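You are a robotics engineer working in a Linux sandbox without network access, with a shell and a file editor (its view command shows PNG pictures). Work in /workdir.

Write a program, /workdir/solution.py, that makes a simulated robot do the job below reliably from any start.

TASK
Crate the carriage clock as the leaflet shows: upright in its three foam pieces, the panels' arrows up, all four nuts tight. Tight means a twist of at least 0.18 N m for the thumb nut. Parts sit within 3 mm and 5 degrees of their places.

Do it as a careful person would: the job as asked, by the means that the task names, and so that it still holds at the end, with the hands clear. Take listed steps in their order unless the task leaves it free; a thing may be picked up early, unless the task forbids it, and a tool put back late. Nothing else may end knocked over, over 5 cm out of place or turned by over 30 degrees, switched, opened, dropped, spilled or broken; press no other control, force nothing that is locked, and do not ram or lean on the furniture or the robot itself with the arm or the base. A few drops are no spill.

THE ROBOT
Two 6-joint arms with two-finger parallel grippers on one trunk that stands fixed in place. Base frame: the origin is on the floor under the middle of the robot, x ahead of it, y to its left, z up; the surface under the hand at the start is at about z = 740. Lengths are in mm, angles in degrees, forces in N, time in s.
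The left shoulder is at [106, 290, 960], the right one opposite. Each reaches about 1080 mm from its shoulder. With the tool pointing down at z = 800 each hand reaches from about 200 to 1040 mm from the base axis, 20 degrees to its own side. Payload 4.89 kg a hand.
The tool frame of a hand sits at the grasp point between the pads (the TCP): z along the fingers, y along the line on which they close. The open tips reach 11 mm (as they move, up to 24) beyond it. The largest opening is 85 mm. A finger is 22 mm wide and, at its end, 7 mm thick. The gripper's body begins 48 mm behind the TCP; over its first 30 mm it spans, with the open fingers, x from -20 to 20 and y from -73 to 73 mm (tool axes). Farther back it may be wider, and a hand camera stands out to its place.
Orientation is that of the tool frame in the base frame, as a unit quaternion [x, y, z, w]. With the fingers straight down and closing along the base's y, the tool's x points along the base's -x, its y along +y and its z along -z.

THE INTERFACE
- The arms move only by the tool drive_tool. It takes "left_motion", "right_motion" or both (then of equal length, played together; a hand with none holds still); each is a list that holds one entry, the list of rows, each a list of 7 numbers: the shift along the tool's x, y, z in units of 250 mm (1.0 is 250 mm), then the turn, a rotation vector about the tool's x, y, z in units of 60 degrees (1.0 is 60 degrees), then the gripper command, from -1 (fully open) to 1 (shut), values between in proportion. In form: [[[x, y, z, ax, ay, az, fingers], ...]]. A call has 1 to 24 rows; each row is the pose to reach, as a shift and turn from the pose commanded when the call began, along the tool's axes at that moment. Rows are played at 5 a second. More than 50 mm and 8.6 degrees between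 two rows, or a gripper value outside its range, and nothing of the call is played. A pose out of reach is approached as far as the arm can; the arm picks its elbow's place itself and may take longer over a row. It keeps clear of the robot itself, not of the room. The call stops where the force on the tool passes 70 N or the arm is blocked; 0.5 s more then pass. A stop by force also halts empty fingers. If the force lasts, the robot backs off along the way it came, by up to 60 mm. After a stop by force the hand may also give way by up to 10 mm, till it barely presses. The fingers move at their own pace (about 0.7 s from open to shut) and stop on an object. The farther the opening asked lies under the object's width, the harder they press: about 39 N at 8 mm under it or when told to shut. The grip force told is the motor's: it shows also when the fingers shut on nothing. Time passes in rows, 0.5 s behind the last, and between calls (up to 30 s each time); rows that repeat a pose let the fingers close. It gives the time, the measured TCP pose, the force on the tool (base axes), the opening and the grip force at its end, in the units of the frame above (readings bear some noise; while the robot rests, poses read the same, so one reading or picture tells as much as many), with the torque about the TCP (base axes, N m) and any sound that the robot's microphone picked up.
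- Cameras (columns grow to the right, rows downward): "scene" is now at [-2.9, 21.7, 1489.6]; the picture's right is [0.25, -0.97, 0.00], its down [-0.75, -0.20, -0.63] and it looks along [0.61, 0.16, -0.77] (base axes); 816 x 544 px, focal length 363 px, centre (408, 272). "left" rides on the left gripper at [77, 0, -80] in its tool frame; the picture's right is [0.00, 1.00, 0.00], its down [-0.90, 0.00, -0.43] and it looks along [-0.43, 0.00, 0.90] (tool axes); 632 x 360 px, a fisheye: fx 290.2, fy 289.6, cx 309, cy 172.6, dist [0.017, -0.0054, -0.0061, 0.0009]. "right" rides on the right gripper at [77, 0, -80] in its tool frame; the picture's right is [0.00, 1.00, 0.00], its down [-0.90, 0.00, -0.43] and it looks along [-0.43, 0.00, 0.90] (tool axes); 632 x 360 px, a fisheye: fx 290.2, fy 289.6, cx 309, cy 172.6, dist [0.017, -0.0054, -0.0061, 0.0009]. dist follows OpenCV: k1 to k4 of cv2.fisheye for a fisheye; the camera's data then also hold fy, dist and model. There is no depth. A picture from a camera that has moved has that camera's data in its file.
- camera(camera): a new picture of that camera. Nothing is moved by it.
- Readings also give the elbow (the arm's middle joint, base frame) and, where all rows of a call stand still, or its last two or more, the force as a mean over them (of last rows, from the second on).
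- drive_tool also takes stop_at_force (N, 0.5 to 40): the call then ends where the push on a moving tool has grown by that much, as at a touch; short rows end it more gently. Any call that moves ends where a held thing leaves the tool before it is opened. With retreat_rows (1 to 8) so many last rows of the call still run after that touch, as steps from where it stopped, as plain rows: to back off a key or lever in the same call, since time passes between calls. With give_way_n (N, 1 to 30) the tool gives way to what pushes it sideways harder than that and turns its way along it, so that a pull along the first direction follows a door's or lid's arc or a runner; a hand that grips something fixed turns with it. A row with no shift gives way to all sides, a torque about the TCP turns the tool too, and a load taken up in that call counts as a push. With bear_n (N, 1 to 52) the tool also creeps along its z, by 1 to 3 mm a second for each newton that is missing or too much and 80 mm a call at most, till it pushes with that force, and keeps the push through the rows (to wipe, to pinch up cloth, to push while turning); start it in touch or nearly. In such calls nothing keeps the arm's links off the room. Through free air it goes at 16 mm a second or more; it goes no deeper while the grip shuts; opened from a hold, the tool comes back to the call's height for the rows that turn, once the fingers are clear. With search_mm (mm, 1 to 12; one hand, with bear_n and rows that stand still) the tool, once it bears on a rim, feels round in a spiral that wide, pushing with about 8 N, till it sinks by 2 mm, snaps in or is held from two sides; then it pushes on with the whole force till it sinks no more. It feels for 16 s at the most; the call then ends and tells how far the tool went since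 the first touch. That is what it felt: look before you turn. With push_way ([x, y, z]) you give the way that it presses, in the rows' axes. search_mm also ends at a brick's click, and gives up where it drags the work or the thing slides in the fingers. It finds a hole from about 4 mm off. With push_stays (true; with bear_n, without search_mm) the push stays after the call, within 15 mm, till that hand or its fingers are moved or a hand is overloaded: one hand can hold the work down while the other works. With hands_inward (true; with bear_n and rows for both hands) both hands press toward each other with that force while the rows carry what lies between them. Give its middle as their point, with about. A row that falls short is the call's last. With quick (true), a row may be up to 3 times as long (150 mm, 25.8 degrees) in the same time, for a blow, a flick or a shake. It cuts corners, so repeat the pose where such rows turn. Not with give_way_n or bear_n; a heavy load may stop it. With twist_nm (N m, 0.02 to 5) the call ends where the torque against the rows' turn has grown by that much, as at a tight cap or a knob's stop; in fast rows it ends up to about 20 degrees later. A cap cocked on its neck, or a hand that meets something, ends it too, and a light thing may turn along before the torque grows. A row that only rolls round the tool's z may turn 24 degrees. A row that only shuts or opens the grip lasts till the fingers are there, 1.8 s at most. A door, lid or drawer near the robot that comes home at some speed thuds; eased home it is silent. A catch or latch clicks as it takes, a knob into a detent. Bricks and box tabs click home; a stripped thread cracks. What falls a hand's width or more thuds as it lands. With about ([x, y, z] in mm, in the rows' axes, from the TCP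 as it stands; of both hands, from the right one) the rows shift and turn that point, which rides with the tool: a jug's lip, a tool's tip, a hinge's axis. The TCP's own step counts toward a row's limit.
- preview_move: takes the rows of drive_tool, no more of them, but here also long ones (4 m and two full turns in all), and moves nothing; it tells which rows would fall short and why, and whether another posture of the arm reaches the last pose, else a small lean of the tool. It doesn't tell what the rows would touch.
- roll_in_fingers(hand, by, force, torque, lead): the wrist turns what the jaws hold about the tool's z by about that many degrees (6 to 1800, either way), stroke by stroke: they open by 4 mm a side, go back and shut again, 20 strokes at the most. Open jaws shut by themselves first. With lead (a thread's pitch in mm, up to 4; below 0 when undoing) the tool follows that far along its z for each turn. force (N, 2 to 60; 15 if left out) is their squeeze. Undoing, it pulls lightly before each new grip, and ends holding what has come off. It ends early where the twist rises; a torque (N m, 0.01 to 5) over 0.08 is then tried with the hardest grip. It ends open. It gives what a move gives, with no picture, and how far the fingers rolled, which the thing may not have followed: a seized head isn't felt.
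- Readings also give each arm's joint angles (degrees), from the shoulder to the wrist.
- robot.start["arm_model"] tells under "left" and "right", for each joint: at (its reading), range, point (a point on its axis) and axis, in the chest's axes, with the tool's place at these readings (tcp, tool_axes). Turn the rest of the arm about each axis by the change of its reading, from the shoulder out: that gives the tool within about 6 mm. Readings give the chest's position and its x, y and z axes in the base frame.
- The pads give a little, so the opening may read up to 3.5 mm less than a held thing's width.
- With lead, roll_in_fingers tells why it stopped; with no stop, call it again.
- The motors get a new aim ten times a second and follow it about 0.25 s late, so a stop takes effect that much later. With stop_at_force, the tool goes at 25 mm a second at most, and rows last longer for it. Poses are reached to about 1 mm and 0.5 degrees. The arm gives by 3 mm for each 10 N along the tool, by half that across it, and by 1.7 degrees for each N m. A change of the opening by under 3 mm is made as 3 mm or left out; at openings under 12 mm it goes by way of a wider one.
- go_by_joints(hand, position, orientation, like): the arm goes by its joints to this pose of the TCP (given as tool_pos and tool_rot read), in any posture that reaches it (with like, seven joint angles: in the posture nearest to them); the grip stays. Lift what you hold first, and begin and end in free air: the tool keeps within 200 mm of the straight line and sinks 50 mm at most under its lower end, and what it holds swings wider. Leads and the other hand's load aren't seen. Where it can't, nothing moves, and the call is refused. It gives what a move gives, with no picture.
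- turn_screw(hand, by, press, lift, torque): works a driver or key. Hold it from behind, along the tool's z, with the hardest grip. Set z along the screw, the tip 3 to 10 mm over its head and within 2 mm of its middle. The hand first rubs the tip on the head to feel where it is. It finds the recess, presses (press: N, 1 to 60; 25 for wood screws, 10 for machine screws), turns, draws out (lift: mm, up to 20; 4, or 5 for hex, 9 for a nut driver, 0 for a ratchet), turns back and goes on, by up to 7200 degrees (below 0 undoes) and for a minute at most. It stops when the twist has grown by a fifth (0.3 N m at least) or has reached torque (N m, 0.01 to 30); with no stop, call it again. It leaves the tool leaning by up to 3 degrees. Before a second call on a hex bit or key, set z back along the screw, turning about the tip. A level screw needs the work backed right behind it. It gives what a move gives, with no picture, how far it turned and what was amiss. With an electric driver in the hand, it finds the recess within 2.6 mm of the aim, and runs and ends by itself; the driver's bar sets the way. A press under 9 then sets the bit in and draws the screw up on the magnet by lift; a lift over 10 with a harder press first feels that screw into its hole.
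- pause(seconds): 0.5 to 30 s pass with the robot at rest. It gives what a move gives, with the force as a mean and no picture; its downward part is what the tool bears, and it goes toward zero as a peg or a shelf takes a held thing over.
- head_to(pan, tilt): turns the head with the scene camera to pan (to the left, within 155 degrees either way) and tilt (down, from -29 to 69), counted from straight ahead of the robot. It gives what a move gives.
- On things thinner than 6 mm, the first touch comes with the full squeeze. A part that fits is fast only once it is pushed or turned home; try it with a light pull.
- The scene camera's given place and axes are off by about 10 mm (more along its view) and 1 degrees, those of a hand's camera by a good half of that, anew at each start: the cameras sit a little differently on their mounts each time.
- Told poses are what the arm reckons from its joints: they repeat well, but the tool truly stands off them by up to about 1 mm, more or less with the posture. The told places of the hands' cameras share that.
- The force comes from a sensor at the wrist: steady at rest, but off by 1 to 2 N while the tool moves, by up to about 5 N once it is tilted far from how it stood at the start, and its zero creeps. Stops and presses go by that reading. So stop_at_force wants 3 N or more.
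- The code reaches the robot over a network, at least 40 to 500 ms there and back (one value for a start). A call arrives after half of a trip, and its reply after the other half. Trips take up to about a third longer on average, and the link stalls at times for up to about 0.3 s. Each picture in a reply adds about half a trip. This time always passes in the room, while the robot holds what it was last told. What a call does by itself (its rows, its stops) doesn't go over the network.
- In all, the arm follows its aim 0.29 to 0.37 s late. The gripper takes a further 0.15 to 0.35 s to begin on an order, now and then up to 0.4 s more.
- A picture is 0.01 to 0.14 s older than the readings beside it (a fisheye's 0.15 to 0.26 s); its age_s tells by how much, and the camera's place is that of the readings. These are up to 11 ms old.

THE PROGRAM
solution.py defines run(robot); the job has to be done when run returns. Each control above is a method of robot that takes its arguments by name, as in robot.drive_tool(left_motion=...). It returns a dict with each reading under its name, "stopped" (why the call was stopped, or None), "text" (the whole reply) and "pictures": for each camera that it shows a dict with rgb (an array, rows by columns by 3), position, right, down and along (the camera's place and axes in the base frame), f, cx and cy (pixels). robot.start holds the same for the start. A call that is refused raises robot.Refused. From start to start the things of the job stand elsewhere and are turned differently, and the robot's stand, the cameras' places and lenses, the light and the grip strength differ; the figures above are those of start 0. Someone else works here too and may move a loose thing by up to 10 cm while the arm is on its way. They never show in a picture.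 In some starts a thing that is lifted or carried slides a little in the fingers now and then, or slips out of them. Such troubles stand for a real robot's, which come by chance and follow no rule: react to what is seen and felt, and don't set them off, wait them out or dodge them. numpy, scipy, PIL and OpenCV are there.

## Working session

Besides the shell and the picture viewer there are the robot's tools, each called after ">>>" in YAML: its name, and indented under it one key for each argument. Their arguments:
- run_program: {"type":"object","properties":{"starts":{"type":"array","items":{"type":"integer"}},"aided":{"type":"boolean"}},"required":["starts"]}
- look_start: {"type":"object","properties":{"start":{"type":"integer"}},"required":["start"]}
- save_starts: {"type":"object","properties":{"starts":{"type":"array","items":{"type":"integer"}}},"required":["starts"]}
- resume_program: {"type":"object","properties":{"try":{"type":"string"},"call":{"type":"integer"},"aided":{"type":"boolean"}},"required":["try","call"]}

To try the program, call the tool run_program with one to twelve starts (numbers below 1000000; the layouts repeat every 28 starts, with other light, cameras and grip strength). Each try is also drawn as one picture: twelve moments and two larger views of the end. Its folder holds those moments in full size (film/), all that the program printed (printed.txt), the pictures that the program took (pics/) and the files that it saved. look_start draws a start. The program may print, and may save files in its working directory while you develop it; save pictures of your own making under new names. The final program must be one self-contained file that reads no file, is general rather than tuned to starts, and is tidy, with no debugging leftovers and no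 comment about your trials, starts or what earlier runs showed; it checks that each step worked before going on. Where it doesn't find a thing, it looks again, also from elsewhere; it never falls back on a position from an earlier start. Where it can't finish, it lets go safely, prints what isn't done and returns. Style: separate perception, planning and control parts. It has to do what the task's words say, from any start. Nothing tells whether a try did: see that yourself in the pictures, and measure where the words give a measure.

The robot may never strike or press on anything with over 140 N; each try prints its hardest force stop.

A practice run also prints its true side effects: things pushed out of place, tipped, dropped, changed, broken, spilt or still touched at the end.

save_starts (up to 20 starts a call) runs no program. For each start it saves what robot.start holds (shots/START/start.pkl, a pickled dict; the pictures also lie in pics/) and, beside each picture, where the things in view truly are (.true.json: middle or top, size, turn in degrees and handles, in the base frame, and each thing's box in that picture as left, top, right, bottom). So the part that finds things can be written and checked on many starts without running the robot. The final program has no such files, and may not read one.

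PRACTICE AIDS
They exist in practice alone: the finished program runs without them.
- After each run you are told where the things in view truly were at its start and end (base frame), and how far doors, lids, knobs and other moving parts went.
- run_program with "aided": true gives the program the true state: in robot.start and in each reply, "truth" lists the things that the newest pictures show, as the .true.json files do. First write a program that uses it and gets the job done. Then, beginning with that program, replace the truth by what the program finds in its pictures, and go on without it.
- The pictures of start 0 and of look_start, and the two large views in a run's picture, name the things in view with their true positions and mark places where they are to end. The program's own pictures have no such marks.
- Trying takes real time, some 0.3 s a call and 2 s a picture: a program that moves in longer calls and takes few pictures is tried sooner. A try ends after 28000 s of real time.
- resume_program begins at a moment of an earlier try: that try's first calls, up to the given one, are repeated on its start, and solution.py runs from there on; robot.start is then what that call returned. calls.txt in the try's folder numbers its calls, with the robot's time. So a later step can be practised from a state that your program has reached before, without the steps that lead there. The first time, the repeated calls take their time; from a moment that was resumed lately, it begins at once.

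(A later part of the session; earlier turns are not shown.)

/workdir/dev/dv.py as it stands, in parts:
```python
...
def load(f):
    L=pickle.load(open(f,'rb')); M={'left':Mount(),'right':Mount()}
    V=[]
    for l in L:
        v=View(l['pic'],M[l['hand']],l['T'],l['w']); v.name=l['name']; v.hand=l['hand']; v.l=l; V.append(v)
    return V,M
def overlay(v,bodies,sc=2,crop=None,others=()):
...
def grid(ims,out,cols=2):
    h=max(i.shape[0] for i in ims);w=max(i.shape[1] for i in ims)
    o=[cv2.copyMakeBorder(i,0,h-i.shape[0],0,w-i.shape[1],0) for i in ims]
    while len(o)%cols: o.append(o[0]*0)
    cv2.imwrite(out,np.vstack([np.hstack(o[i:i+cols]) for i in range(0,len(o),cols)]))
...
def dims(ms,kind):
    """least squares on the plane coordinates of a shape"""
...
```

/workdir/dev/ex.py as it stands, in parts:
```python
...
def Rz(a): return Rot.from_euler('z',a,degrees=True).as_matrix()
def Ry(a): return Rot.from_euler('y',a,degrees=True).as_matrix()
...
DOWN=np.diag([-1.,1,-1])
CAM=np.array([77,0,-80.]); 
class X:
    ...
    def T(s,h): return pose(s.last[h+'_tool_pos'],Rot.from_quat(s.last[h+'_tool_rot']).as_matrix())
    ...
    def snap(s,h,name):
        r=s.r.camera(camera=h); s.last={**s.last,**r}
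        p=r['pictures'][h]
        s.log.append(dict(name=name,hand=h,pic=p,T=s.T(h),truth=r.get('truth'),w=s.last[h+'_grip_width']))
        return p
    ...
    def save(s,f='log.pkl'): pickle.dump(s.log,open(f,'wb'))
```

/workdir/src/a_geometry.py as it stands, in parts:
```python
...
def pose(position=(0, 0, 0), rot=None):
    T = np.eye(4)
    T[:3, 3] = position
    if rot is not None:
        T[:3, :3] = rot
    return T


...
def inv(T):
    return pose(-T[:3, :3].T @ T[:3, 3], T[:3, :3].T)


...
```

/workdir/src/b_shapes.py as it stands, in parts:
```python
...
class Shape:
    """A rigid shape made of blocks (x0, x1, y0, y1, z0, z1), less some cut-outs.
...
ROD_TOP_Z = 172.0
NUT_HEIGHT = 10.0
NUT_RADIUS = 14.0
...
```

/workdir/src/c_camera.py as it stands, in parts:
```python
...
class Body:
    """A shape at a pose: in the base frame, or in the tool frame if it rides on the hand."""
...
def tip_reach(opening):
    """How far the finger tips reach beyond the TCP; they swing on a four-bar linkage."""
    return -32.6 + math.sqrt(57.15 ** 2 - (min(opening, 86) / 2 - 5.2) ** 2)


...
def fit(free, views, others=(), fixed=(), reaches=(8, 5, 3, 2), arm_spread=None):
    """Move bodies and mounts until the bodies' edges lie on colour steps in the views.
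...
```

View /tmp/a.png

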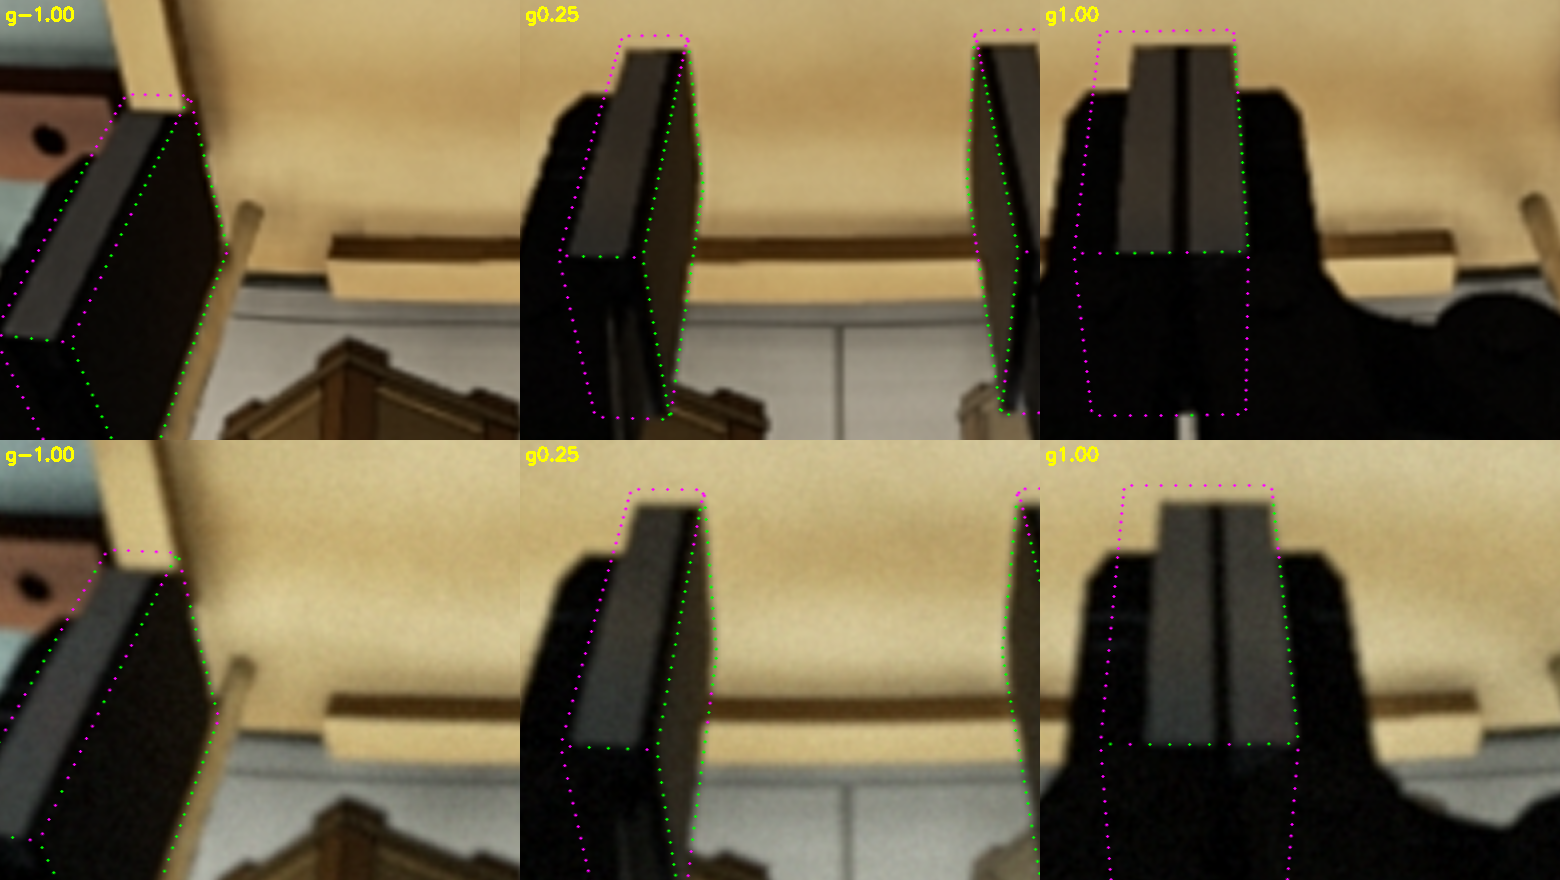

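```bash
cd /workdir && sed -i 's/^NUT_HEIGHT = 10.0/NUT_HEIGHT = 14.0/' src/b_shapes.py && cat > /tmp/t.py <<'E'
import sys; sys.path.insert(0,'/workdir/dev')
from dv import *
def fingers(v):
    h=v.opening/2+.1; tip=tip_reach(v.opening)
    b=Body('fingers',pose((0,0,tip)),True,Shape([(-11,11,h,h+6.8,-38.5,-4),(-11,11,-h-6.8,-h,-38.5,-4)],step=1.5)); b.only_in=v
    return b
ims=[]
for s,f,h in [(12,'runs/004_start12/log.pkl','left'),(11,'runs/004_start11/log.pkl','left')]:
    V,M=load(f); A=[v for v in V if v.hand==h]
    M[h].T=pickle.load(open(f'/tmp/cal{s}{h[0]}.pkl','rb'))[1][h].T
    for v in A[13:21]:
        F=fingers(v); T0=F.T.copy()
        ms=fit({F:(2,2,2,.01,.01,.01)},[v],reaches=(5,3,2,2))
        print(v.opening,F.T[:3,3]-T0[:3,3],round(F.support,2),end=' ');dims(ms,'fingers')
        if v.opening>80 or 25<v.opening<35 or 50<v.opening<55: ims.append(overlay(v,[F],4,(290-v.opening*1.3-20,195,290-v.opening*1.3+110,305)))
grid(ims,'/tmp/a.png',3)
E
python3 /tmp/t.py
```

```text
85.3 [-0.12  0.22  0.53] 0.61 fingers x11>10.9(0.1) y42.75>42.7(0.0) y49.55>49.5(0.1) z-38.5>-38.4(0.1) z-4>-3.6(0.2)
74.5 [-0.26  0.21  0.59] 0.63 fingers x11>10.8(0.1) y37.35>37.4(0.0) y44.15>44.2(0.1) z-38.5>-38.4(0.1) z-4>-3.3(0.2)
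64.3 [-0.14  0.21  0.29] 0.66 fingers x11>10.8(0.1) y32.25>32.3(0.0) y39.05>39.0(0.1) z-38.5>-38.3(0.1) z-4>-3.3(0.2)
53.0 [ 0.12  0.24 -0.05] 0.67 fingers x11>10.8(0.1) y26.6>26.6(0.0) y33.4>33.4(0.1) z-38.5>-38.3(0.1) z-4>-3.6(0.3)
42.5 [-0.6   0.19  0.65] 0.68 fingers x11>10.9(0.1) y21.35>21.4(0.0) y28.15>28.1(0.1) z-38.5>-38.4(0.2) z-4>-3.5(0.3)
32.3 [-0.42  0.2   0.4 ] 0.71 fingers x11>10.8(0.1) y16.25>16.3(0.0) y23.05>23.1(0.1) z-38.5>-38.3(0.2) z-4>-3.6(0.3)
21.1 [-0.24  0.2   0.04] 0.68 fingers x11>10.9(0.2) y10.65>10.7(0.0) y17.45>17.4(0.1) z-38.5>-38.3(0.2) z-4>-4.1(0.4)
10.5 [-1.66  0.19  1.68] 0.65 fingers x11>11.0(0.2) y5.35>5.3(0.1) y12.15>12.1(0.1) z-38.5>-38.6(0.2) z-4>-3.8(0.4)
85.2 [0.   0.21 0.07] 0.53 fingers x11>10.6(0.1) y42.7>42.7(0.0) y49.5>49.7(0.1) z-38.5>-38.4(0.1) z-4>-3.5(0.2)
74.5 [-0.22  0.18  0.1 ] 0.58 fingers x11>10.6(0.1) y37.35>37.4(0.0) y44.15>44.4(0.1) z-38.5>-38.3(0.1) z-4>-3.2(0.2)
64.5 [-0.3   0.21  0.22] 0.65 fingers x11>10.7(0.1) y32.35>32.4(0.0) y39.15>39.3(0.1) z-38.5>-38.3(0.1) z-4>-3.4(0.2)
53.2 [-0.11  0.21 -0.03] 0.62 fingers x11>10.7(0.1) y26.7>26.7(0.0) y33.5>33.5(0.1) z-38.5>-38.3(0.1) z-4>-3.6(0.2)
42.5 [-0.54  0.19  0.22] 0.66 fingers x11>10.8(0.1) y21.35>21.3(0.0) y28.15>28.2(0.1) z-38.5>-38.4(0.1) z-4>-3.6(0.3)
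32.0 [ 0.12  0.17 -0.61] 0.65 fingers x11>10.6(0.2) y16.1>16.2(0.0) y22.9>22.9(0.1) z-38.5>-38.1(0.2) z-4>-3.7(0.3)
21.2 [-0.38  0.18 -0.19] 0.63 fingers x11>10.7(0.2) y10.7>10.7(0.0) y17.5>17.5(0.1) z-38.5>-38.2(0.2) z-4>-3.6(0.4)
10.0 [-0.79  0.28  0.22] 0.61 fingers x11>10.8(0.2) y5.1>5.1(0.0) y11.9>12.0(0.1) z-38.5>-38.3(0.2) z-4>-4.0(0.4)
```

View /tmp/a.png

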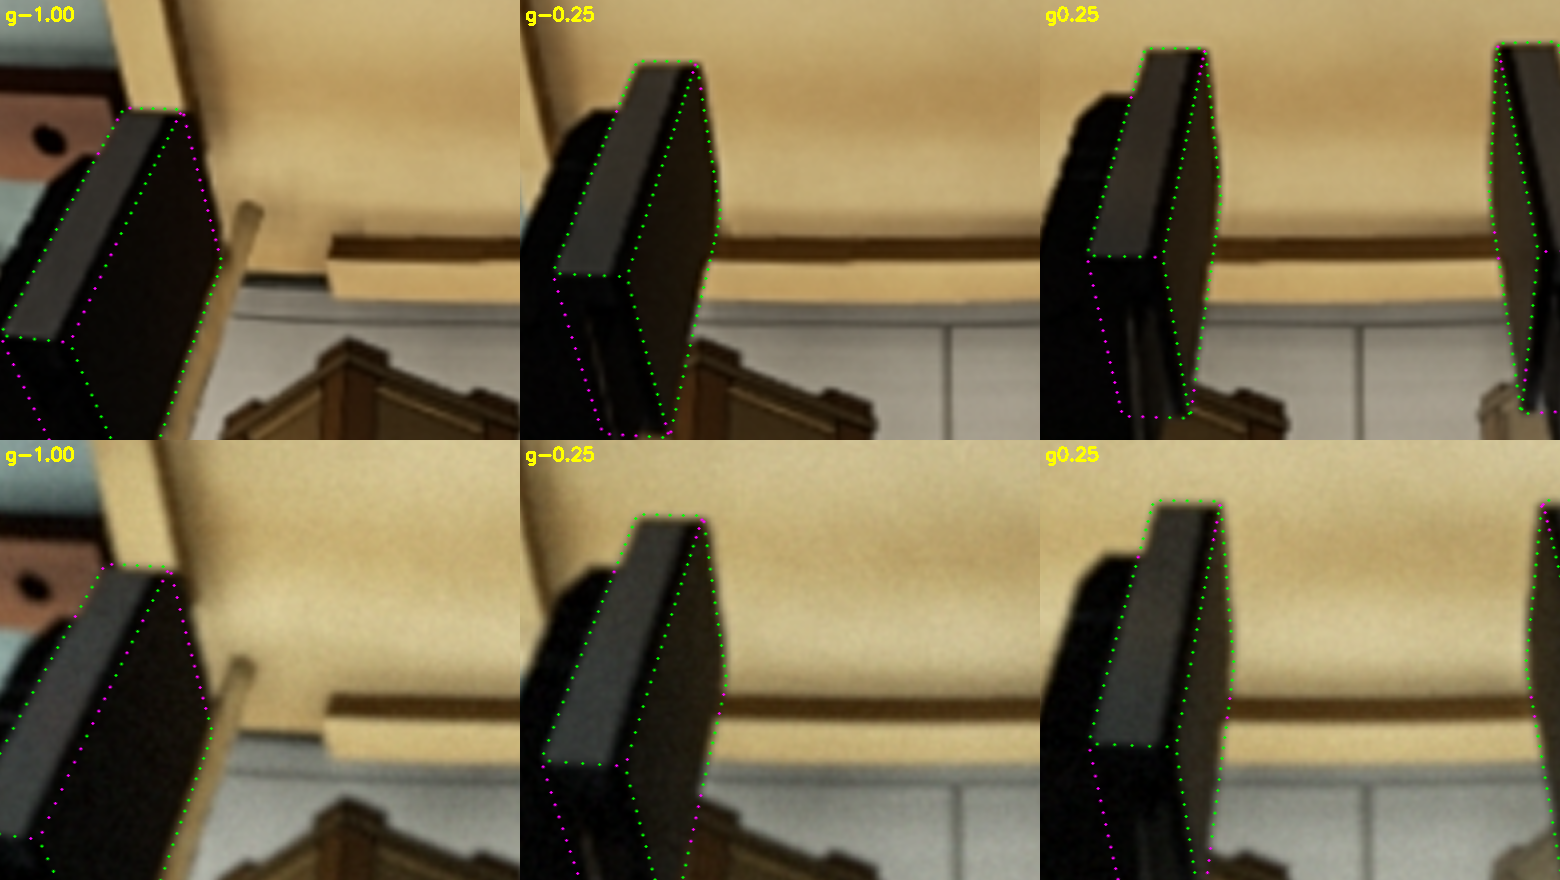

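```bash
cd /workdir && df -h . | tail -1
cat dev/ex.py > solution.py; cat >> solution.py <<'E'
def both(x,TL,TR):
    for it in range(4):
        mv={};n=1
        for h,T in (('left',TL),('right',TR)):
            D=np.linalg.inv(x.T(h))@T; rv=Rot.from_matrix(D[:3,:3]).as_rotvec(degrees=True); mv[h]=(D[:3,3],rv)
            n=int(max(n,np.ceil(np.linalg.norm(D[:3,3])/48),np.ceil(np.linalg.norm(rv)/8.3)))
        kw={h+'_motion':[[[float(a) for a in [*(d*k/n/250),*(rv*k/n/60),-1]] for k in range(1,min(n,24)+1)]] for h,(d,rv) in mv.items()}
        x.last=x.r.drive_tool(**kw)
        if n<=24: break
    for h,T in (('left',TL),('right',TR)):
        e=np.linalg.norm(x.T(h)[:3,3]-T[:3,3])
        if e>5: print(h,T[:3,3].round(),round(e),x.last['stopped'])
def camp(c,yaw,pitch):
    R=Rz(yaw)@Ry(-(pitch-25.5))@DOWN
    return pose(np.array(c,float)-R@CAM,R)
def run(robot):
    import sys,os
    x=X(robot)
    x.go=lambda *a,**k:None
    first=True
    for i,(yl,yr) in enumerate([(600,0),(370,-230),(140,-460)]):
        for X_,p in [(420,5),(610,5),(800,5)][::(1 if i!=1 else -1)]:
            both(x,camp([X_,yl,1160],0,p),camp([X_,yr,1160],0,p))
            x.snap('left','s%d_%d'%(X_,yl)); x.snap('right','s%d_%d'%(X_,yr))
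    tr=robot.start['truth']
    P=np.array([t['centre'] for t in tr if t['name']=='corner post']); c=(P.min(0)+P.max(0))/2; c[2]=780
    park=pose([400,650,1080],DOWN)
    both(x,park,pose([c[0],c[1]-100,1080],DOWN))
    for yaw,p,d in [(90,35,340),(45,25,320),(0,0,330),(0,35,340),(-45,25,320),(-90,35,340)]:
        R=Rz(yaw)@Ry(-(p-25.5))@DOWN; al=R@np.array([-0.43,0,0.903])
        both(x,park,camp(c-al*d,yaw,p)); x.snap('right','p%d_%d'%(yaw,p))
    for l in x.log: l['truth']=None
    x.save()
E
```

```text
/dev/vda        252G  1.8G   80G   3% /
```

>>> run_program:
  starts: [0,1,2,3,4,5,6,7,8,9,10,11]
  aided: true

```text
start 0: the program ran to its end; ended at 48 s after 40 calls; force stops 0; side effects: none; picture: runs/005_start0/film.png
truly, at the start (base frame, mm): crate base middle [577.0, 220.0, 826.0], turned -92.0 degrees; foam cradle middle [486.0, 394.0, 757.0], turned -82.0 degrees; foam collar middle [750.0, 567.0, 767.0], turned 26.0 degrees; foam pad middle [468.0, 590.0, 750.0], turned -173.0 degrees; carriage clock middle [607.0, 412.0, 778.0], turned 23.0 degrees; corner post middle [495.0, -124.0, 769.0], turned 8.0 degrees; side panel middle [424.0, -211.0, 800.0], turned -98.0 degrees; corner post middle [405.0, -45.0, 795.0], turned 71.0 degrees; side panel middle [463.0, -217.0, 800.0], turned -98.0 degrees; corner post middle [411.0, 76.0, 795.0], turned -179.0 degrees; side panel middle [505.0, -238.0, 800.0], turned -98.0 degrees; corner post middle [404.0, 125.0, 795.0], turned 47.0 degrees; side panel middle [543.0, -229.0, 800.0], turned -98.0 degrees; crate top middle [763.0, -153.0, 750.0], turned 86.0 degrees; clamp bar middle [589.0, -14.0, 746.0], turned -87.0 degrees; clamp bar middle [641.0, -5.0, 746.0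], turned -90.0 degrees
truly, at the end (base frame, mm): crate base middle [577.0, 220.0, 826.0], turned -92.0 degrees; foam cradle middle [486.0, 394.0, 757.0], turned -82.0 degrees; foam collar middle [750.0, 567.0, 767.0], turned 26.0 degrees; foam pad middle [468.0, 590.0, 750.0], turned -173.0 degrees; carriage clock middle [607.0, 412.0, 778.0], turned 23.0 degrees; corner post middle [495.0, -124.0, 769.0], turned 8.0 degrees; side panel middle [424.0, -211.0, 800.0], turned -98.0 degrees; corner post middle [405.0, -45.0, 795.0], turned 71.0 degrees; side panel middle [463.0, -217.0, 800.0], turned -98.0 degrees; corner post middle [411.0, 76.0, 795.0], turned -179.0 degrees; side panel middle [505.0, -238.0, 800.0], turned -98.0 degrees; corner post middle [404.0, 125.0, 795.0], turned 47.0 degrees; side panel middle [543.0, -229.0, 800.0], turned -98.0 degrees; crate top middle [763.0, -153.0, 750.0], turned 86.0 degrees; clamp bar middle [589.0, -14.0, 746.0], turned -87.0 degrees; clamp bar middle [641.0, -5.0, 746.0], turned -90.0 degrees
left [ 844.  600. 1058.] 95 None
right [ 844.    0. 1058.] 141 None
left [ 844.  370. 1058.] 166 None
right [ 844. -230. 1058.] 213 None
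left [ 844.  140. 1058.] 78 None
right [ 844. -460. 1058.] 47 None

start 1: the program ran to its end; ended at 42 s after 40 calls; force stops 0; side effects: none; picture: runs/005_start1/film.png
truly, at the start (base frame, mm): crate base middle [575.0, 95.0, 826.0], turned -90.0 degrees; foam cradle middle [467.0, 321.0, 757.0], turned -6.0 degrees; foam collar middle [722.0, 471.0, 767.0], turned -30.0 degrees; foam pad middle [481.0, 488.0, 750.0], turned -106.0 degrees; carriage clock middle [621.0, 296.0, 778.0], turned -7.0 degrees; corner post middle [438.0, -110.0, 803.0], turned -83.0 degrees; side panel middle [425.0, -299.0, 800.0], turned -89.0 degrees; corner post middle [447.0, -177.0, 803.0], turned 7.0 degrees; side panel middle [465.0, -298.0, 800.0], turned -89.0 degrees; corner post middle [526.0, -147.0, 803.0], turned -9.0 degrees; side panel middle [505.0, -297.0, 800.0], turned -89.0 degrees; corner post middle [510.0, -30.0, 776.0], turned 1.0 degrees; side panel middle [545.0, -296.0, 800.0], turned -89.0 degrees; crate top middle [696.0, -283.0, 750.0], turned -86.0 degrees; clamp bar middle [580.0, -90.0, 746.0], turned -90.0 degrees; clamp bar middle [638.0, -90.0, 746.0], turned -90.0 degrees
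truly, at the end (base frame, mm): crate base middle [575.0, 95.0, 826.0], turned -90.0 degrees; foam cradle middle [467.0, 321.0, 757.0], turned -6.0 degrees; foam collar middle [722.0, 471.0, 767.0], turned -30.0 degrees; foam pad middle [481.0, 488.0, 750.0], turned -106.0 degrees; carriage clock middle [621.0, 296.0, 778.0], turned -7.0 degrees; corner post middle [438.0, -110.0, 803.0], turned -83.0 degrees; side panel middle [425.0, -299.0, 800.0], turned -89.0 degrees; corner post middle [447.0, -177.0, 803.0], turned 7.0 degrees; side panel middle [465.0, -298.0, 800.0], turned -89.0 degrees; corner post middle [526.0, -147.0, 803.0], turned -9.0 degrees; side panel middle [505.0, -297.0, 800.0], turned -89.0 degrees; corner post middle [510.0, -30.0, 776.0], turned 1.0 degrees; side panel middle [545.0, -296.0, 800.0], turned -89.0 degrees; crate top middle [696.0, -283.0, 750.0], turned -86.0 degrees; clamp bar middle [580.0, -90.0, 746.0], turned -90.0 degrees; clamp bar middle [638.0, -90.0, 746.0], turned -90.0 degrees
left [ 844.  600. 1058.] 95 None
right [ 844.    0. 1058.] 140 None
left [ 844.  370. 1058.] 168 None
right [ 844. -230. 1058.] 214 None
left [ 844.  140. 1058.] 78 None
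right [ 844. -460. 1058.] 48 None

start 2: the program ran to its end; ended at 42 s after 40 calls; force stops 0; side effects: none; picture: runs/005_start2/film.png
truly, at the start (base frame, mm): crate base middle [575.0, 45.0, 826.0], turned -90.0 degrees; foam cradle middle [483.0, 258.0, 757.0], turned -92.0 degrees; foam collar middle [678.0, 453.0, 767.0], turned -111.0 degrees; foam pad middle [489.0, 438.0, 750.0], turned -100.0 degrees; carriage clock middle [744.0, 303.0, 778.0], turned -23.0 degrees; corner post middle [399.0, -145.0, 795.0], turned 176.0 degrees; side panel middle [433.0, -336.0, 800.0], turned -95.0 degrees; corner post middle [441.0, -194.0, 803.0], turned 0.0 degrees; side panel middle [473.0, -340.0, 800.0], turned -95.0 degrees; corner post middle [602.0, -194.0, 767.0], turned -89.0 degrees; side panel middle [513.0, -343.0, 800.0], turned -95.0 degrees; corner post middle [529.0, -73.0, 795.0], turned -176.0 degrees; side panel middle [553.0, -346.0, 800.0], turned -95.0 degrees; crate top middle [706.0, -324.0, 750.0], turned -89.0 degrees; clamp bar middle [580.0, -140.0, 746.0], turned -90.0 degrees; clamp bar middle [638.0, -140.0, 746.0], turned -90.0 degrees
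truly, at the end (base frame, mm): crate base middle [575.0, 45.0, 826.0], turned -90.0 degrees; foam cradle middle [483.0, 258.0, 757.0], turned -92.0 degrees; foam collar middle [678.0, 453.0, 767.0], turned -111.0 degrees; foam pad middle [489.0, 438.0, 750.0], turned -100.0 degrees; carriage clock middle [744.0, 303.0, 778.0], turned -23.0 degrees; corner post middle [399.0, -145.0, 795.0], turned 176.0 degrees; side panel middle [433.0, -336.0, 800.0], turned -95.0 degrees; corner post middle [441.0, -194.0, 803.0], turned 0.0 degrees; side panel middle [473.0, -340.0, 800.0], turned -95.0 degrees; corner post middle [602.0, -194.0, 767.0], turned -89.0 degrees; side panel middle [513.0, -343.0, 800.0], turned -95.0 degrees; corner post middle [529.0, -73.0, 795.0], turned -176.0 degrees; side panel middle [553.0, -346.0, 800.0], turned -95.0 degrees; crate top middle [706.0, -324.0, 750.0], turned -89.0 degrees; clamp bar middle [580.0, -140.0, 746.0], turned -90.0 degrees; clamp bar middle [638.0, -140.0, 746.0], turned -90.0 degrees
left [ 844.  600. 1058.] 96 None
right [ 844.    0. 1058.] 141 None
left [ 844.  370. 1058.] 166 None
right [ 844. -230. 1058.] 214 None
left [ 844.  140. 1058.] 77 None
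right [ 844. -460. 1058.] 48 None

start 3: the program ran to its end; ended at 45 s after 40 calls; force stops 0; side effects: none; picture: runs/005_start3/film.png
truly, at the start (base frame, mm): crate base middle [675.0, 145.0, 826.0], turned -90.0 degrees; foam cradle middle [579.0, 382.0, 757.0], turned -5.0 degrees; foam collar middle [752.0, 526.0, 767.0], turned 3.0 degrees; foam pad middle [590.0, 572.0, 750.0], turned -90.0 degrees; carriage clock middle [702.0, 397.0, 778.0], turned 95.0 degrees; corner post middle [523.0, 84.0, 755.0], turned -167.0 degrees; side panel middle [554.0, -246.0, 800.0], turned -108.0 degrees; corner post middle [494.0, -165.0, 755.0], turned 166.0 degrees; side panel middle [588.0, -258.0, 800.0], turned -108.0 degrees; corner post middle [594.0, -80.0, 803.0], turned 22.0 degrees; side panel middle [626.0, -270.0, 800.0], turned -108.0 degrees; corner post middle [597.0, -5.0, 803.0], turned -169.0 degrees; side panel middle [664.0, -283.0, 800.0], turned -108.0 degrees; crate top middle [863.0, -238.0, 750.0], turned 1.0 degrees; clamp bar middle [672.0, -67.0, 746.0], turned -88.0 degrees; clamp bar middle [750.0, -42.0, 746.0], turned -93.0 degrees
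truly, at the end (base frame, mm): crate base middle [675.0, 145.0, 826.0], turned -90.0 degrees; foam cradle middle [579.0, 382.0, 757.0], turned -5.0 degrees; foam collar middle [752.0, 526.0, 767.0], turned 3.0 degrees; foam pad middle [590.0, 572.0, 750.0], turned -90.0 degrees; carriage clock middle [702.0, 397.0, 778.0], turned 95.0 degrees; corner post middle [523.0, 84.0, 755.0], turned -167.0 degrees; side panel middle [554.0, -246.0, 800.0], turned -108.0 degrees; corner post middle [494.0, -165.0, 755.0], turned 166.0 degrees; side panel middle [588.0, -258.0, 800.0], turned -108.0 degrees; corner post middle [594.0, -80.0, 803.0], turned 22.0 degrees; side panel middle [626.0, -270.0, 800.0], turned -108.0 degrees; corner post middle [597.0, -5.0, 803.0], turned -169.0 degrees; side panel middle [664.0, -283.0, 800.0], turned -108.0 degrees; crate top middle [863.0, -238.0, 750.0], turned 1.0 degrees; clamp bar middle [672.0, -67.0, 746.0], turned -88.0 degrees; clamp bar middle [750.0, -42.0, 746.0], turned -93.0 degrees
left [ 844.  600. 1058.] 94 None
right [ 844.    0. 1058.] 140 None
left [ 844.  370. 1058.] 165 None
right [ 844. -230. 1058.] 212 None
left [ 844.  140. 1058.] 77 None
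right [ 844. -460. 1058.] 48 None

start 4: the program ran to its end; ended at 43 s after 40 calls; force stops 0; side effects: none; picture: runs/005_start4/film.png
truly, at the start (base frame, mm): crate base middle [572.0, 204.0, 826.0], turned -89.0 degrees; foam cradle middle [478.0, 389.0, 757.0], turned -93.0 degrees; foam collar middle [696.0, 547.0, 767.0], turned 18.0 degrees; foam pad middle [528.0, 582.0, 750.0], turned 175.0 degrees; carriage clock middle [633.0, 395.0, 778.0], turned 22.0 degrees; corner post middle [450.0, 75.0, 795.0], turned 174.0 degrees; side panel middle [444.0, -221.0, 800.0], turned -96.0 degrees; corner post middle [398.0, -162.0, 755.0], turned -7.0 degrees; side panel middle [484.0, -225.0, 800.0], turned -96.0 degrees; corner post middle [536.0, -138.0, 788.0], turned 159.0 degrees; side panel middle [523.0, -229.0, 800.0], turned -96.0 degrees; corner post middle [508.0, 76.0, 795.0], turned -27.0 degrees; side panel middle [567.0, -237.0, 800.0], turned -96.0 degrees; crate top middle [773.0, -120.0, 750.0], turned -89.0 degrees; clamp bar middle [588.0, -13.0, 746.0], turned -83.0 degrees; clamp bar middle [643.0, 15.0, 746.0], turned -92.0 degrees
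truly, at the end (base frame, mm): crate base middle [572.0, 204.0, 826.0], turned -89.0 degrees; foam cradle middle [478.0, 389.0, 757.0], turned -93.0 degrees; foam collar middle [696.0, 547.0, 767.0], turned 18.0 degrees; foam pad middle [528.0, 582.0, 750.0], turned 175.0 degrees; carriage clock middle [633.0, 395.0, 778.0], turned 22.0 degrees; corner post middle [450.0, 75.0, 795.0], turned 174.0 degrees; side panel middle [444.0, -221.0, 800.0], turned -96.0 degrees; corner post middle [398.0, -162.0, 755.0], turned -7.0 degrees; side panel middle [484.0, -225.0, 800.0], turned -96.0 degrees; corner post middle [536.0, -138.0, 788.0], turned 159.0 degrees; side panel middle [523.0, -229.0, 800.0], turned -96.0 degrees; corner post middle [508.0, 76.0, 795.0], turned -27.0 degrees; side panel middle [567.0, -237.0, 800.0], turned -96.0 degrees; crate top middle [773.0, -120.0, 750.0], turned -89.0 degrees; clamp bar middle [588.0, -13.0, 746.0], turned -83.0 degrees; clamp bar middle [643.0, 15.0, 746.0], turned -92.0 degrees
left [ 844.  600. 1058.] 96 None
right [ 844.    0. 1058.] 142 None
left [ 844.  370. 1058.] 166 None
right [ 844. -230. 1058.] 214 None
left [ 844.  140. 1058.] 78 None
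right [ 844. -460. 1058.] 47 None

start 5: the program ran to its end; ended at 44 s after 40 calls; force stops 0; side effects: none; picture: runs/005_start5/film.png
truly, at the start (base frame, mm): crate base middle [575.0, 195.0, 826.0], turned -90.0 degrees; foam cradle middle [509.0, 374.0, 757.0], turned 107.0 degrees; foam collar middle [730.0, 551.0, 767.0], turned -88.0 degrees; foam pad middle [538.0, 553.0, 750.0], turned 7.0 degrees; carriage clock middle [634.0, 370.0, 778.0], turned 168.0 degrees; corner post middle [441.0, 13.0, 803.0], turned -96.0 degrees; side panel middle [433.0, -194.0, 800.0], turned -92.0 degrees; corner post middle [475.0, 72.0, 795.0], turned -39.0 degrees; side panel middle [473.0, -195.0, 800.0], turned -92.0 degrees; corner post middle [634.0, -189.0, 795.0], turned 123.0 degrees; side panel middle [513.0, -197.0, 800.0], turned -92.0 degrees; corner post middle [518.0, -19.0, 803.0], turned -88.0 degrees; side panel middle [553.0, -198.0, 800.0], turned -92.0 degrees; crate top middle [773.0, -147.0, 750.0], turned -102.0 degrees; clamp bar middle [591.0, -14.0, 746.0], turned -87.0 degrees; clamp bar middle [638.0, 10.0, 746.0], turned -90.0 degrees
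truly, at the end (base frame, mm): crate base middle [575.0, 195.0, 826.0], turned -90.0 degrees; foam cradle middle [509.0, 374.0, 757.0], turned 107.0 degrees; foam collar middle [730.0, 551.0, 767.0], turned -88.0 degrees; foam pad middle [538.0, 553.0, 750.0], turned 7.0 degrees; carriage clock middle [634.0, 370.0, 778.0], turned 168.0 degrees; corner post middle [441.0, 13.0, 803.0], turned -96.0 degrees; side panel middle [433.0, -194.0, 800.0], turned -92.0 degrees; corner post middle [475.0, 72.0, 795.0], turned -39.0 degrees; side panel middle [473.0, -195.0, 800.0], turned -92.0 degrees; corner post middle [634.0, -189.0, 795.0], turned 123.0 degrees; side panel middle [513.0, -197.0, 800.0], turned -92.0 degrees; corner post middle [518.0, -19.0, 803.0], turned -88.0 degrees; side panel middle [553.0, -198.0, 800.0], turned -92.0 degrees; crate top middle [773.0, -147.0, 750.0], turned -102.0 degrees; clamp bar middle [591.0, -14.0, 746.0], turned -87.0 degrees; clamp bar middle [638.0, 10.0, 746.0], turned -90.0 degrees
left [ 844.  600. 1058.] 96 None
right [ 844.    0. 1058.] 142 None
left [ 844.  370. 1058.] 167 None
right [ 844. -230. 1058.] 214 None
left [ 844.  140. 1058.] 78 None
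right [ 844. -460. 1058.] 47 None

start 6: the program ran to its end; ended at 54 s after 40 calls; force stops 0; side effects: none; picture: runs/005_start6/film.png
truly, at the start (base frame, mm): crate base middle [725.0, 45.0, 826.0], turned -90.0 degrees; foam cradle middle [722.0, 225.0, 757.0], turned -91.0 degrees; foam collar middle [913.0, 362.0, 767.0], turned 85.0 degrees; foam pad middle [631.0, 384.0, 750.0], turned -90.0 degrees; carriage clock middle [760.0, 479.0, 778.0], turned 18.0 degrees; corner post middle [588.0, 127.0, 795.0], turned -11.0 degrees; side panel middle [591.0, -392.0, 800.0], turned -78.0 degrees; corner post middle [580.0, 57.0, 795.0], turned -166.0 degrees; side panel middle [630.0, -383.0, 800.0], turned -78.0 degrees; corner post middle [652.0, -189.0, 803.0], turned 98.0 degrees; side panel middle [669.0, -375.0, 800.0], turned -78.0 degrees; corner post middle [692.0, -69.0, 777.0], turned -90.0 degrees; side panel middle [708.0, -367.0, 800.0], turned -78.0 degrees; crate top middle [855.0, -332.0, 750.0], turned -94.0 degrees; clamp bar middle [730.0, -140.0, 746.0], turned -90.0 degrees; clamp bar middle [788.0, -140.0, 746.0], turned -90.0 degrees
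truly, at the end (base frame, mm): crate base middle [725.0, 45.0, 826.0], turned -90.0 degrees; foam cradle middle [722.0, 225.0, 757.0], turned -91.0 degrees; foam collar middle [913.0, 362.0, 767.0], turned 85.0 degrees; foam pad middle [631.0, 384.0, 750.0], turned -90.0 degrees; carriage clock middle [760.0, 479.0, 778.0], turned 18.0 degrees; corner post middle [588.0, 127.0, 795.0], turned -11.0 degrees; side panel middle [591.0, -392.0, 800.0], turned -78.0 degrees; corner post middle [580.0, 57.0, 795.0], turned -166.0 degrees; side panel middle [630.0, -383.0, 800.0], turned -78.0 degrees; corner post middle [652.0, -189.0, 803.0], turned 98.0 degrees; side panel middle [669.0, -375.0, 800.0], turned -78.0 degrees; corner post middle [692.0, -69.0, 777.0], turned -90.0 degrees; side panel middle [708.0, -367.0, 800.0], turned -78.0 degrees; crate top middle [855.0, -332.0, 750.0], turned -94.0 degrees; clamp bar middle [730.0, -140.0, 746.0], turned -90.0 degrees; clamp bar middle [788.0, -140.0, 746.0], turned -90.0 degrees
left [ 844.  600. 1058.] 95 None
right [ 844.    0. 1058.] 140 None
left [ 844.  370. 1058.] 165 None
right [ 844. -230. 1058.] 213 None
left [ 844.  140. 1058.] 78 None
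right [ 844. -460. 1058.] 48 None

start 7: the program ran to its end; ended at 46 s after 40 calls; force stops 0; side effects: none; picture: runs/005_start7/film.png
truly, at the start (base frame, mm): crate base middle [678.0, 4.0, 826.0], turned -92.0 degrees; foam cradle middle [614.0, 199.0, 757.0], turned -97.0 degrees; foam collar middle [795.0, 408.0, 767.0], turned -9.0 degrees; foam pad middle [598.0, 403.0, 750.0], turned 90.0 degrees; carriage clock middle [785.0, 259.0, 778.0], turned -86.0 degrees; corner post middle [539.0, -80.0, 755.0], turned 150.0 degrees; side panel middle [513.0, -368.0, 800.0], turned -90.0 degrees; corner post middle [532.0, -225.0, 803.0], turned 88.0 degrees; side panel middle [553.0, -368.0, 800.0], turned -90.0 degrees; corner post middle [596.0, -190.0, 803.0], turned 131.0 degrees; side panel middle [593.0, -368.0, 800.0], turned -90.0 degrees; corner post middle [635.0, -119.0, 795.0], turned -81.0 degrees; side panel middle [633.0, -367.0, 800.0], turned -90.0 degrees; crate top middle [812.0, -381.0, 750.0], turned -84.0 degrees; clamp bar middle [680.0, -190.0, 746.0], turned -90.0 degrees; clamp bar middle [734.0, -188.0, 746.0], turned -82.0 degrees
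truly, at the end (base frame, mm): crate base middle [678.0, 4.0, 826.0], turned -92.0 degrees; foam cradle middle [614.0, 199.0, 757.0], turned -97.0 degrees; foam collar middle [795.0, 408.0, 767.0], turned -9.0 degrees; foam pad middle [598.0, 403.0, 750.0], turned 90.0 degrees; carriage clock middle [785.0, 259.0, 778.0], turned -86.0 degrees; corner post middle [539.0, -80.0, 755.0], turned 150.0 degrees; side panel middle [513.0, -368.0, 800.0], turned -90.0 degrees; corner post middle [532.0, -225.0, 803.0], turned 88.0 degrees; side panel middle [553.0, -368.0, 800.0], turned -90.0 degrees; corner post middle [596.0, -190.0, 803.0], turned 131.0 degrees; side panel middle [593.0, -368.0, 800.0], turned -90.0 degrees; corner post middle [635.0, -119.0, 795.0], turned -81.0 degrees; side panel middle [633.0, -367.0, 800.0], turned -90.0 degrees; crate top middle [812.0, -381.0, 750.0], turned -84.0 degrees; clamp bar middle [680.0, -190.0, 746.0], turned -90.0 degrees; clamp bar middle [734.0, -188.0, 746.0], turned -82.0 degrees
left [ 844.  600. 1058.] 95 None
right [ 844.    0. 1058.] 141 None
left [ 844.  370. 1058.] 166 None
right [ 844. -230. 1058.] 214 None
left [ 844.  140. 1058.] 77 None
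right [ 844. -460. 1058.] 48 None

start 8: the program ran to its end; ended at 45 s after 40 calls; force stops 0; side effects: none; picture: runs/005_start8/film.png
truly, at the start (base frame, mm): crate base middle [567.0, 6.0, 826.0], turned -87.0 degrees; foam cradle middle [498.0, 221.0, 757.0], turned 122.0 degrees; foam collar middle [673.0, 319.0, 767.0], turned -176.0 degrees; foam pad middle [500.0, 410.0, 750.0], turned 79.0 degrees; carriage clock middle [691.0, 430.0, 778.0], turned 81.0 degrees; corner post middle [619.0, -142.0, 764.0], turned 112.0 degrees; side panel middle [438.0, -387.0, 800.0], turned -109.0 degrees; corner post middle [399.0, -275.0, 795.0], turned -177.0 degrees; side panel middle [476.0, -400.0, 800.0], turned -109.0 degrees; corner post middle [466.0, -262.0, 803.0], turned -94.0 degrees; side panel middle [513.0, -412.0, 800.0], turned -109.0 degrees; corner post middle [586.0, -324.0, 755.0], turned 46.0 degrees; side panel middle [551.0, -425.0, 800.0], turned -109.0 degrees; crate top middle [773.0, -361.0, 750.0], turned -104.0 degrees; clamp bar middle [592.0, -185.0, 746.0], turned -86.0 degrees; clamp bar middle [639.0, -241.0, 746.0], turned -90.0 degrees
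truly, at the end (base frame, mm): crate base middle [567.0, 6.0, 826.0], turned -87.0 degrees; foam cradle middle [498.0, 221.0, 757.0], turned 122.0 degrees; foam collar middle [673.0, 319.0, 767.0], turned -176.0 degrees; foam pad middle [500.0, 410.0, 750.0], turned 79.0 degrees; carriage clock middle [691.0, 430.0, 778.0], turned 81.0 degrees; corner post middle [619.0, -142.0, 764.0], turned 112.0 degrees; side panel middle [438.0, -387.0, 800.0], turned -109.0 degrees; corner post middle [399.0, -275.0, 795.0], turned -177.0 degrees; side panel middle [476.0, -400.0, 800.0], turned -109.0 degrees; corner post middle [466.0, -262.0, 803.0], turned -94.0 degrees; side panel middle [513.0, -412.0, 800.0], turned -109.0 degrees; corner post middle [586.0, -324.0, 755.0], turned 46.0 degrees; side panel middle [551.0, -425.0, 800.0], turned -109.0 degrees; crate top middle [773.0, -361.0, 750.0], turned -104.0 degrees; clamp bar middle [592.0, -185.0, 746.0], turned -86.0 degrees; clamp bar middle [639.0, -241.0, 746.0], turned -90.0 degrees
left [ 844.  600. 1058.] 96 None
right [ 844.    0. 1058.] 141 None
left [ 844.  370. 1058.] 167 None
right [ 844. -230. 1058.] 214 None
left [ 844.  140. 1058.] 79 None
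right [ 844. -460. 1058.] 49 None

start 9: the program ran to its end; ended at 41 s after 40 calls; force stops 0; side effects: none; picture: runs/005_start9/film.png
truly, at the start (base frame, mm): crate base middle [575.0, 95.0, 826.0], turned -90.0 degrees; foam cradle middle [499.0, 301.0, 757.0], turned -168.0 degrees; foam collar middle [772.0, 497.0, 767.0], turned 70.0 degrees; foam pad middle [495.0, 519.0, 750.0], turned 176.0 degrees; carriage clock middle [633.0, 288.0, 778.0], turned 122.0 degrees; corner post middle [639.0, -220.0, 795.0], turned -9.0 degrees; side panel middle [450.0, -319.0, 800.0], turned -85.0 degrees; corner post middle [404.0, -51.0, 795.0], turned 153.0 degrees; side panel middle [489.0, -316.0, 800.0], turned -85.0 degrees; corner post middle [503.0, -121.0, 803.0], turned -50.0 degrees; side panel middle [529.0, -313.0, 800.0], turned -85.0 degrees; corner post middle [500.0, -29.0, 795.0], turned 106.0 degrees; side panel middle [569.0, -310.0, 800.0], turned -85.0 degrees; crate top middle [761.0, -280.0, 750.0], turned -3.0 degrees; clamp bar middle [591.0, -93.0, 746.0], turned -88.0 degrees; clamp bar middle [638.0, -90.0, 746.0], turned -90.0 degrees
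truly, at the end (base frame, mm): crate base middle [575.0, 95.0, 826.0], turned -90.0 degrees; foam cradle middle [499.0, 301.0, 757.0], turned -168.0 degrees; foam collar middle [772.0, 497.0, 767.0], turned 70.0 degrees; foam pad middle [495.0, 519.0, 750.0], turned 176.0 degrees; carriage clock middle [633.0, 288.0, 778.0], turned 122.0 degrees; corner post middle [639.0, -220.0, 795.0], turned -9.0 degrees; side panel middle [450.0, -319.0, 800.0], turned -85.0 degrees; corner post middle [404.0, -51.0, 795.0], turned 153.0 degrees; side panel middle [489.0, -316.0, 800.0], turned -85.0 degrees; corner post middle [503.0, -121.0, 803.0], turned -50.0 degrees; side panel middle [529.0, -313.0, 800.0], turned -85.0 degrees; corner post middle [500.0, -29.0, 795.0], turned 106.0 degrees; side panel middle [569.0, -310.0, 800.0], turned -85.0 degrees; crate top middle [761.0, -280.0, 750.0], turned -3.0 degrees; clamp bar middle [591.0, -93.0, 746.0], turned -88.0 degrees; clamp bar middle [638.0, -90.0, 746.0], turned -90.0 degrees
left [ 844.  600. 1058.] 95 None
right [ 844.    0. 1058.] 141 None
left [ 844.  370. 1058.] 166 None
right [ 844. -230. 1058.] 214 None
left [ 844.  140. 1058.] 79 None
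right [ 844. -460. 1058.] 48 None

start 10: the program ran to its end; ended at 43 s after 40 calls; force stops 0; side effects: none; picture: runs/005_start10/film.png
truly, at the start (base frame, mm): crate base middle [525.0, 146.0, 826.0], turned -90.0 degrees; foam cradle middle [460.0, 337.0, 757.0], turned -89.0 degrees; foam collar middle [728.0, 520.0, 767.0], turned -148.0 degrees; foam pad middle [518.0, 535.0, 750.0], turned -111.0 degrees; carriage clock middle [576.0, 341.0, 778.0], turned -85.0 degrees; corner post middle [388.0, 57.0, 755.0], turned 146.0 degrees; side panel middle [382.0, -241.0, 800.0], turned -92.0 degrees; corner post middle [350.0, -96.0, 795.0], turned -89.0 degrees; side panel middle [422.0, -243.0, 800.0], turned -92.0 degrees; corner post middle [464.0, -118.0, 803.0], turned 91.0 degrees; side panel middle [462.0, -244.0, 800.0], turned -92.0 degrees; corner post middle [437.0, 22.0, 770.0], turned -174.0 degrees; side panel middle [502.0, -246.0, 800.0], turned -92.0 degrees; crate top middle [687.0, -229.0, 750.0], turned -88.0 degrees; clamp bar middle [534.0, -49.0, 746.0], turned -92.0 degrees; clamp bar middle [588.0, -40.0, 746.0], turned -90.0 degrees
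truly, at the end (base frame, mm): crate base middle [525.0, 146.0, 826.0], turned -90.0 degrees; foam cradle middle [460.0, 337.0, 757.0], turned -89.0 degrees; foam collar middle [728.0, 520.0, 767.0], turned -148.0 degrees; foam pad middle [518.0, 535.0, 750.0], turned -111.0 degrees; carriage clock middle [576.0, 341.0, 778.0], turned -85.0 degrees; corner post middle [388.0, 57.0, 755.0], turned 146.0 degrees; side panel middle [382.0, -241.0, 800.0], turned -92.0 degrees; corner post middle [350.0, -96.0, 795.0], turned -89.0 degrees; side panel middle [422.0, -243.0, 800.0], turned -92.0 degrees; corner post middle [464.0, -118.0, 803.0], turned 91.0 degrees; side panel middle [462.0, -244.0, 800.0], turned -92.0 degrees; corner post middle [437.0, 22.0, 770.0], turned -174.0 degrees; side panel middle [502.0, -246.0, 800.0], turned -92.0 degrees; crate top middle [687.0, -229.0, 750.0], turned -88.0 degrees; clamp bar middle [534.0, -49.0, 746.0], turned -92.0 degrees; clamp bar middle [588.0, -40.0, 746.0], turned -90.0 degrees
left [ 844.  600. 1058.] 94 None
right [ 844.    0. 1058.] 140 None
left [ 844.  370. 1058.] 165 None
right [ 844. -230. 1058.] 212 None
left [ 844.  140. 1058.] 78 None
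right [ 844. -460. 1058.] 48 None

start 11: the program ran to its end; ended at 52 s after 40 calls; force stops 0; side effects: none; picture: runs/005_start11/film.png
truly, at the start (base frame, mm): crate base middle [625.0, 45.0, 826.0], turned -90.0 degrees; foam cradle middle [518.0, 238.0, 757.0], turned -91.0 degrees; foam collar middle [781.0, 405.0, 767.0], turned -8.0 degrees; foam pad middle [499.0, 431.0, 750.0], turned 117.0 degrees; carriage clock middle [664.0, 187.0, 778.0], turned -13.0 degrees; corner post middle [477.0, 5.0, 795.0], turned -157.0 degrees; side panel middle [495.0, -319.0, 800.0], turned -92.0 degrees; corner post middle [491.0, -194.0, 803.0], turned 0.0 degrees; side panel middle [535.0, -320.0, 800.0], turned -92.0 degrees; corner post middle [559.0, -194.0, 803.0], turned 90.0 degrees; side panel middle [575.0, -321.0, 800.0], turned -92.0 degrees; corner post middle [599.0, -69.0, 777.0], turned -90.0 degrees; side panel middle [615.0, -323.0, 800.0], turned -92.0 degrees; crate top middle [756.0, -322.0, 750.0], turned -90.0 degrees; clamp bar middle [630.0, -140.0, 746.0], turned -90.0 degrees; clamp bar middle [688.0, -140.0, 746.0], turned -90.0 degrees
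truly, at the end (base frame, mm): crate base middle [625.0, 45.0, 826.0], turned -90.0 degrees; foam cradle middle [518.0, 238.0, 757.0], turned -91.0 degrees; foam collar middle [781.0, 405.0, 767.0], turned -8.0 degrees; foam pad middle [499.0, 431.0, 750.0], turned 117.0 degrees; carriage clock middle [664.0, 187.0, 778.0], turned -13.0 degrees; corner post middle [477.0, 5.0, 795.0], turned -157.0 degrees; side panel middle [495.0, -319.0, 800.0], turned -92.0 degrees; corner post middle [491.0, -194.0, 803.0], turned 0.0 degrees; side panel middle [535.0, -320.0, 800.0], turned -92.0 degrees; corner post middle [559.0, -194.0, 803.0], turned 90.0 degrees; side panel middle [575.0, -321.0, 800.0], turned -92.0 degrees; corner post middle [599.0, -69.0, 777.0], turned -90.0 degrees; side panel middle [615.0, -323.0, 800.0], turned -92.0 degrees; crate top middle [756.0, -322.0, 750.0], turned -90.0 degrees; clamp bar middle [630.0, -140.0, 746.0], turned -90.0 degrees; clamp bar middle [688.0, -140.0, 746.0], turned -90.0 degrees
left [ 844.  600. 1058.] 95 None
right [ 844.    0. 1058.] 140 None
left [ 844.  370. 1058.] 166 None
right [ 844. -230. 1058.] 213 None
left [ 844.  140. 1058.] 78 None
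right [ 844. -460. 1058.] 47 None
```

```bash
cd /workdir; ls -l --time-style=full-iso runs/005*/printed.txt runs/005*/solution.py | awk '{print $7,$9}' | paste - -
```

```text
13:33:44.445032971 runs/005_start0/printed.txt	13:32:57.552901934 runs/005_start0/solution.py
13:33:41.781686968 runs/005_start1/printed.txt	13:32:57.625574398 runs/005_start1/solution.py
13:34:14.701031612 runs/005_start10/printed.txt	13:33:27.781586342 runs/005_start10/solution.py
13:34:19.757031385 runs/005_start11/printed.txt	13:33:28.815819586 runs/005_start11/solution.py
13:34:34.725156160 runs/005_start2/printed.txt	13:33:53.735867463 runs/005_start2/solution.py
13:34:14.317031629 runs/005_start3/printed.txt	13:33:23.737909667 runs/005_start3/solution.py
13:33:38.709033228 runs/005_start4/printed.txt	13:32:57.127172335 runs/005_start4/solution.py
13:33:36.825033313 runs/005_start5/printed.txt	13:32:55.220909325 runs/005_start5/solution.py
13:34:38.577030540 runs/005_start6/printed.txt	13:33:52.411329293 runs/005_start6/solution.py
13:34:07.969031914 runs/005_start7/printed.txt	13:33:21.588195724 runs/005_start7/solution.py
13:34:41.073030427 runs/005_start8/printed.txt	13:33:57.789032371 runs/005_start8/solution.py
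13:34:39.005030520 runs/005_start9/printed.txt	13:33:59.825191850 runs/005_start9/solution.py
```

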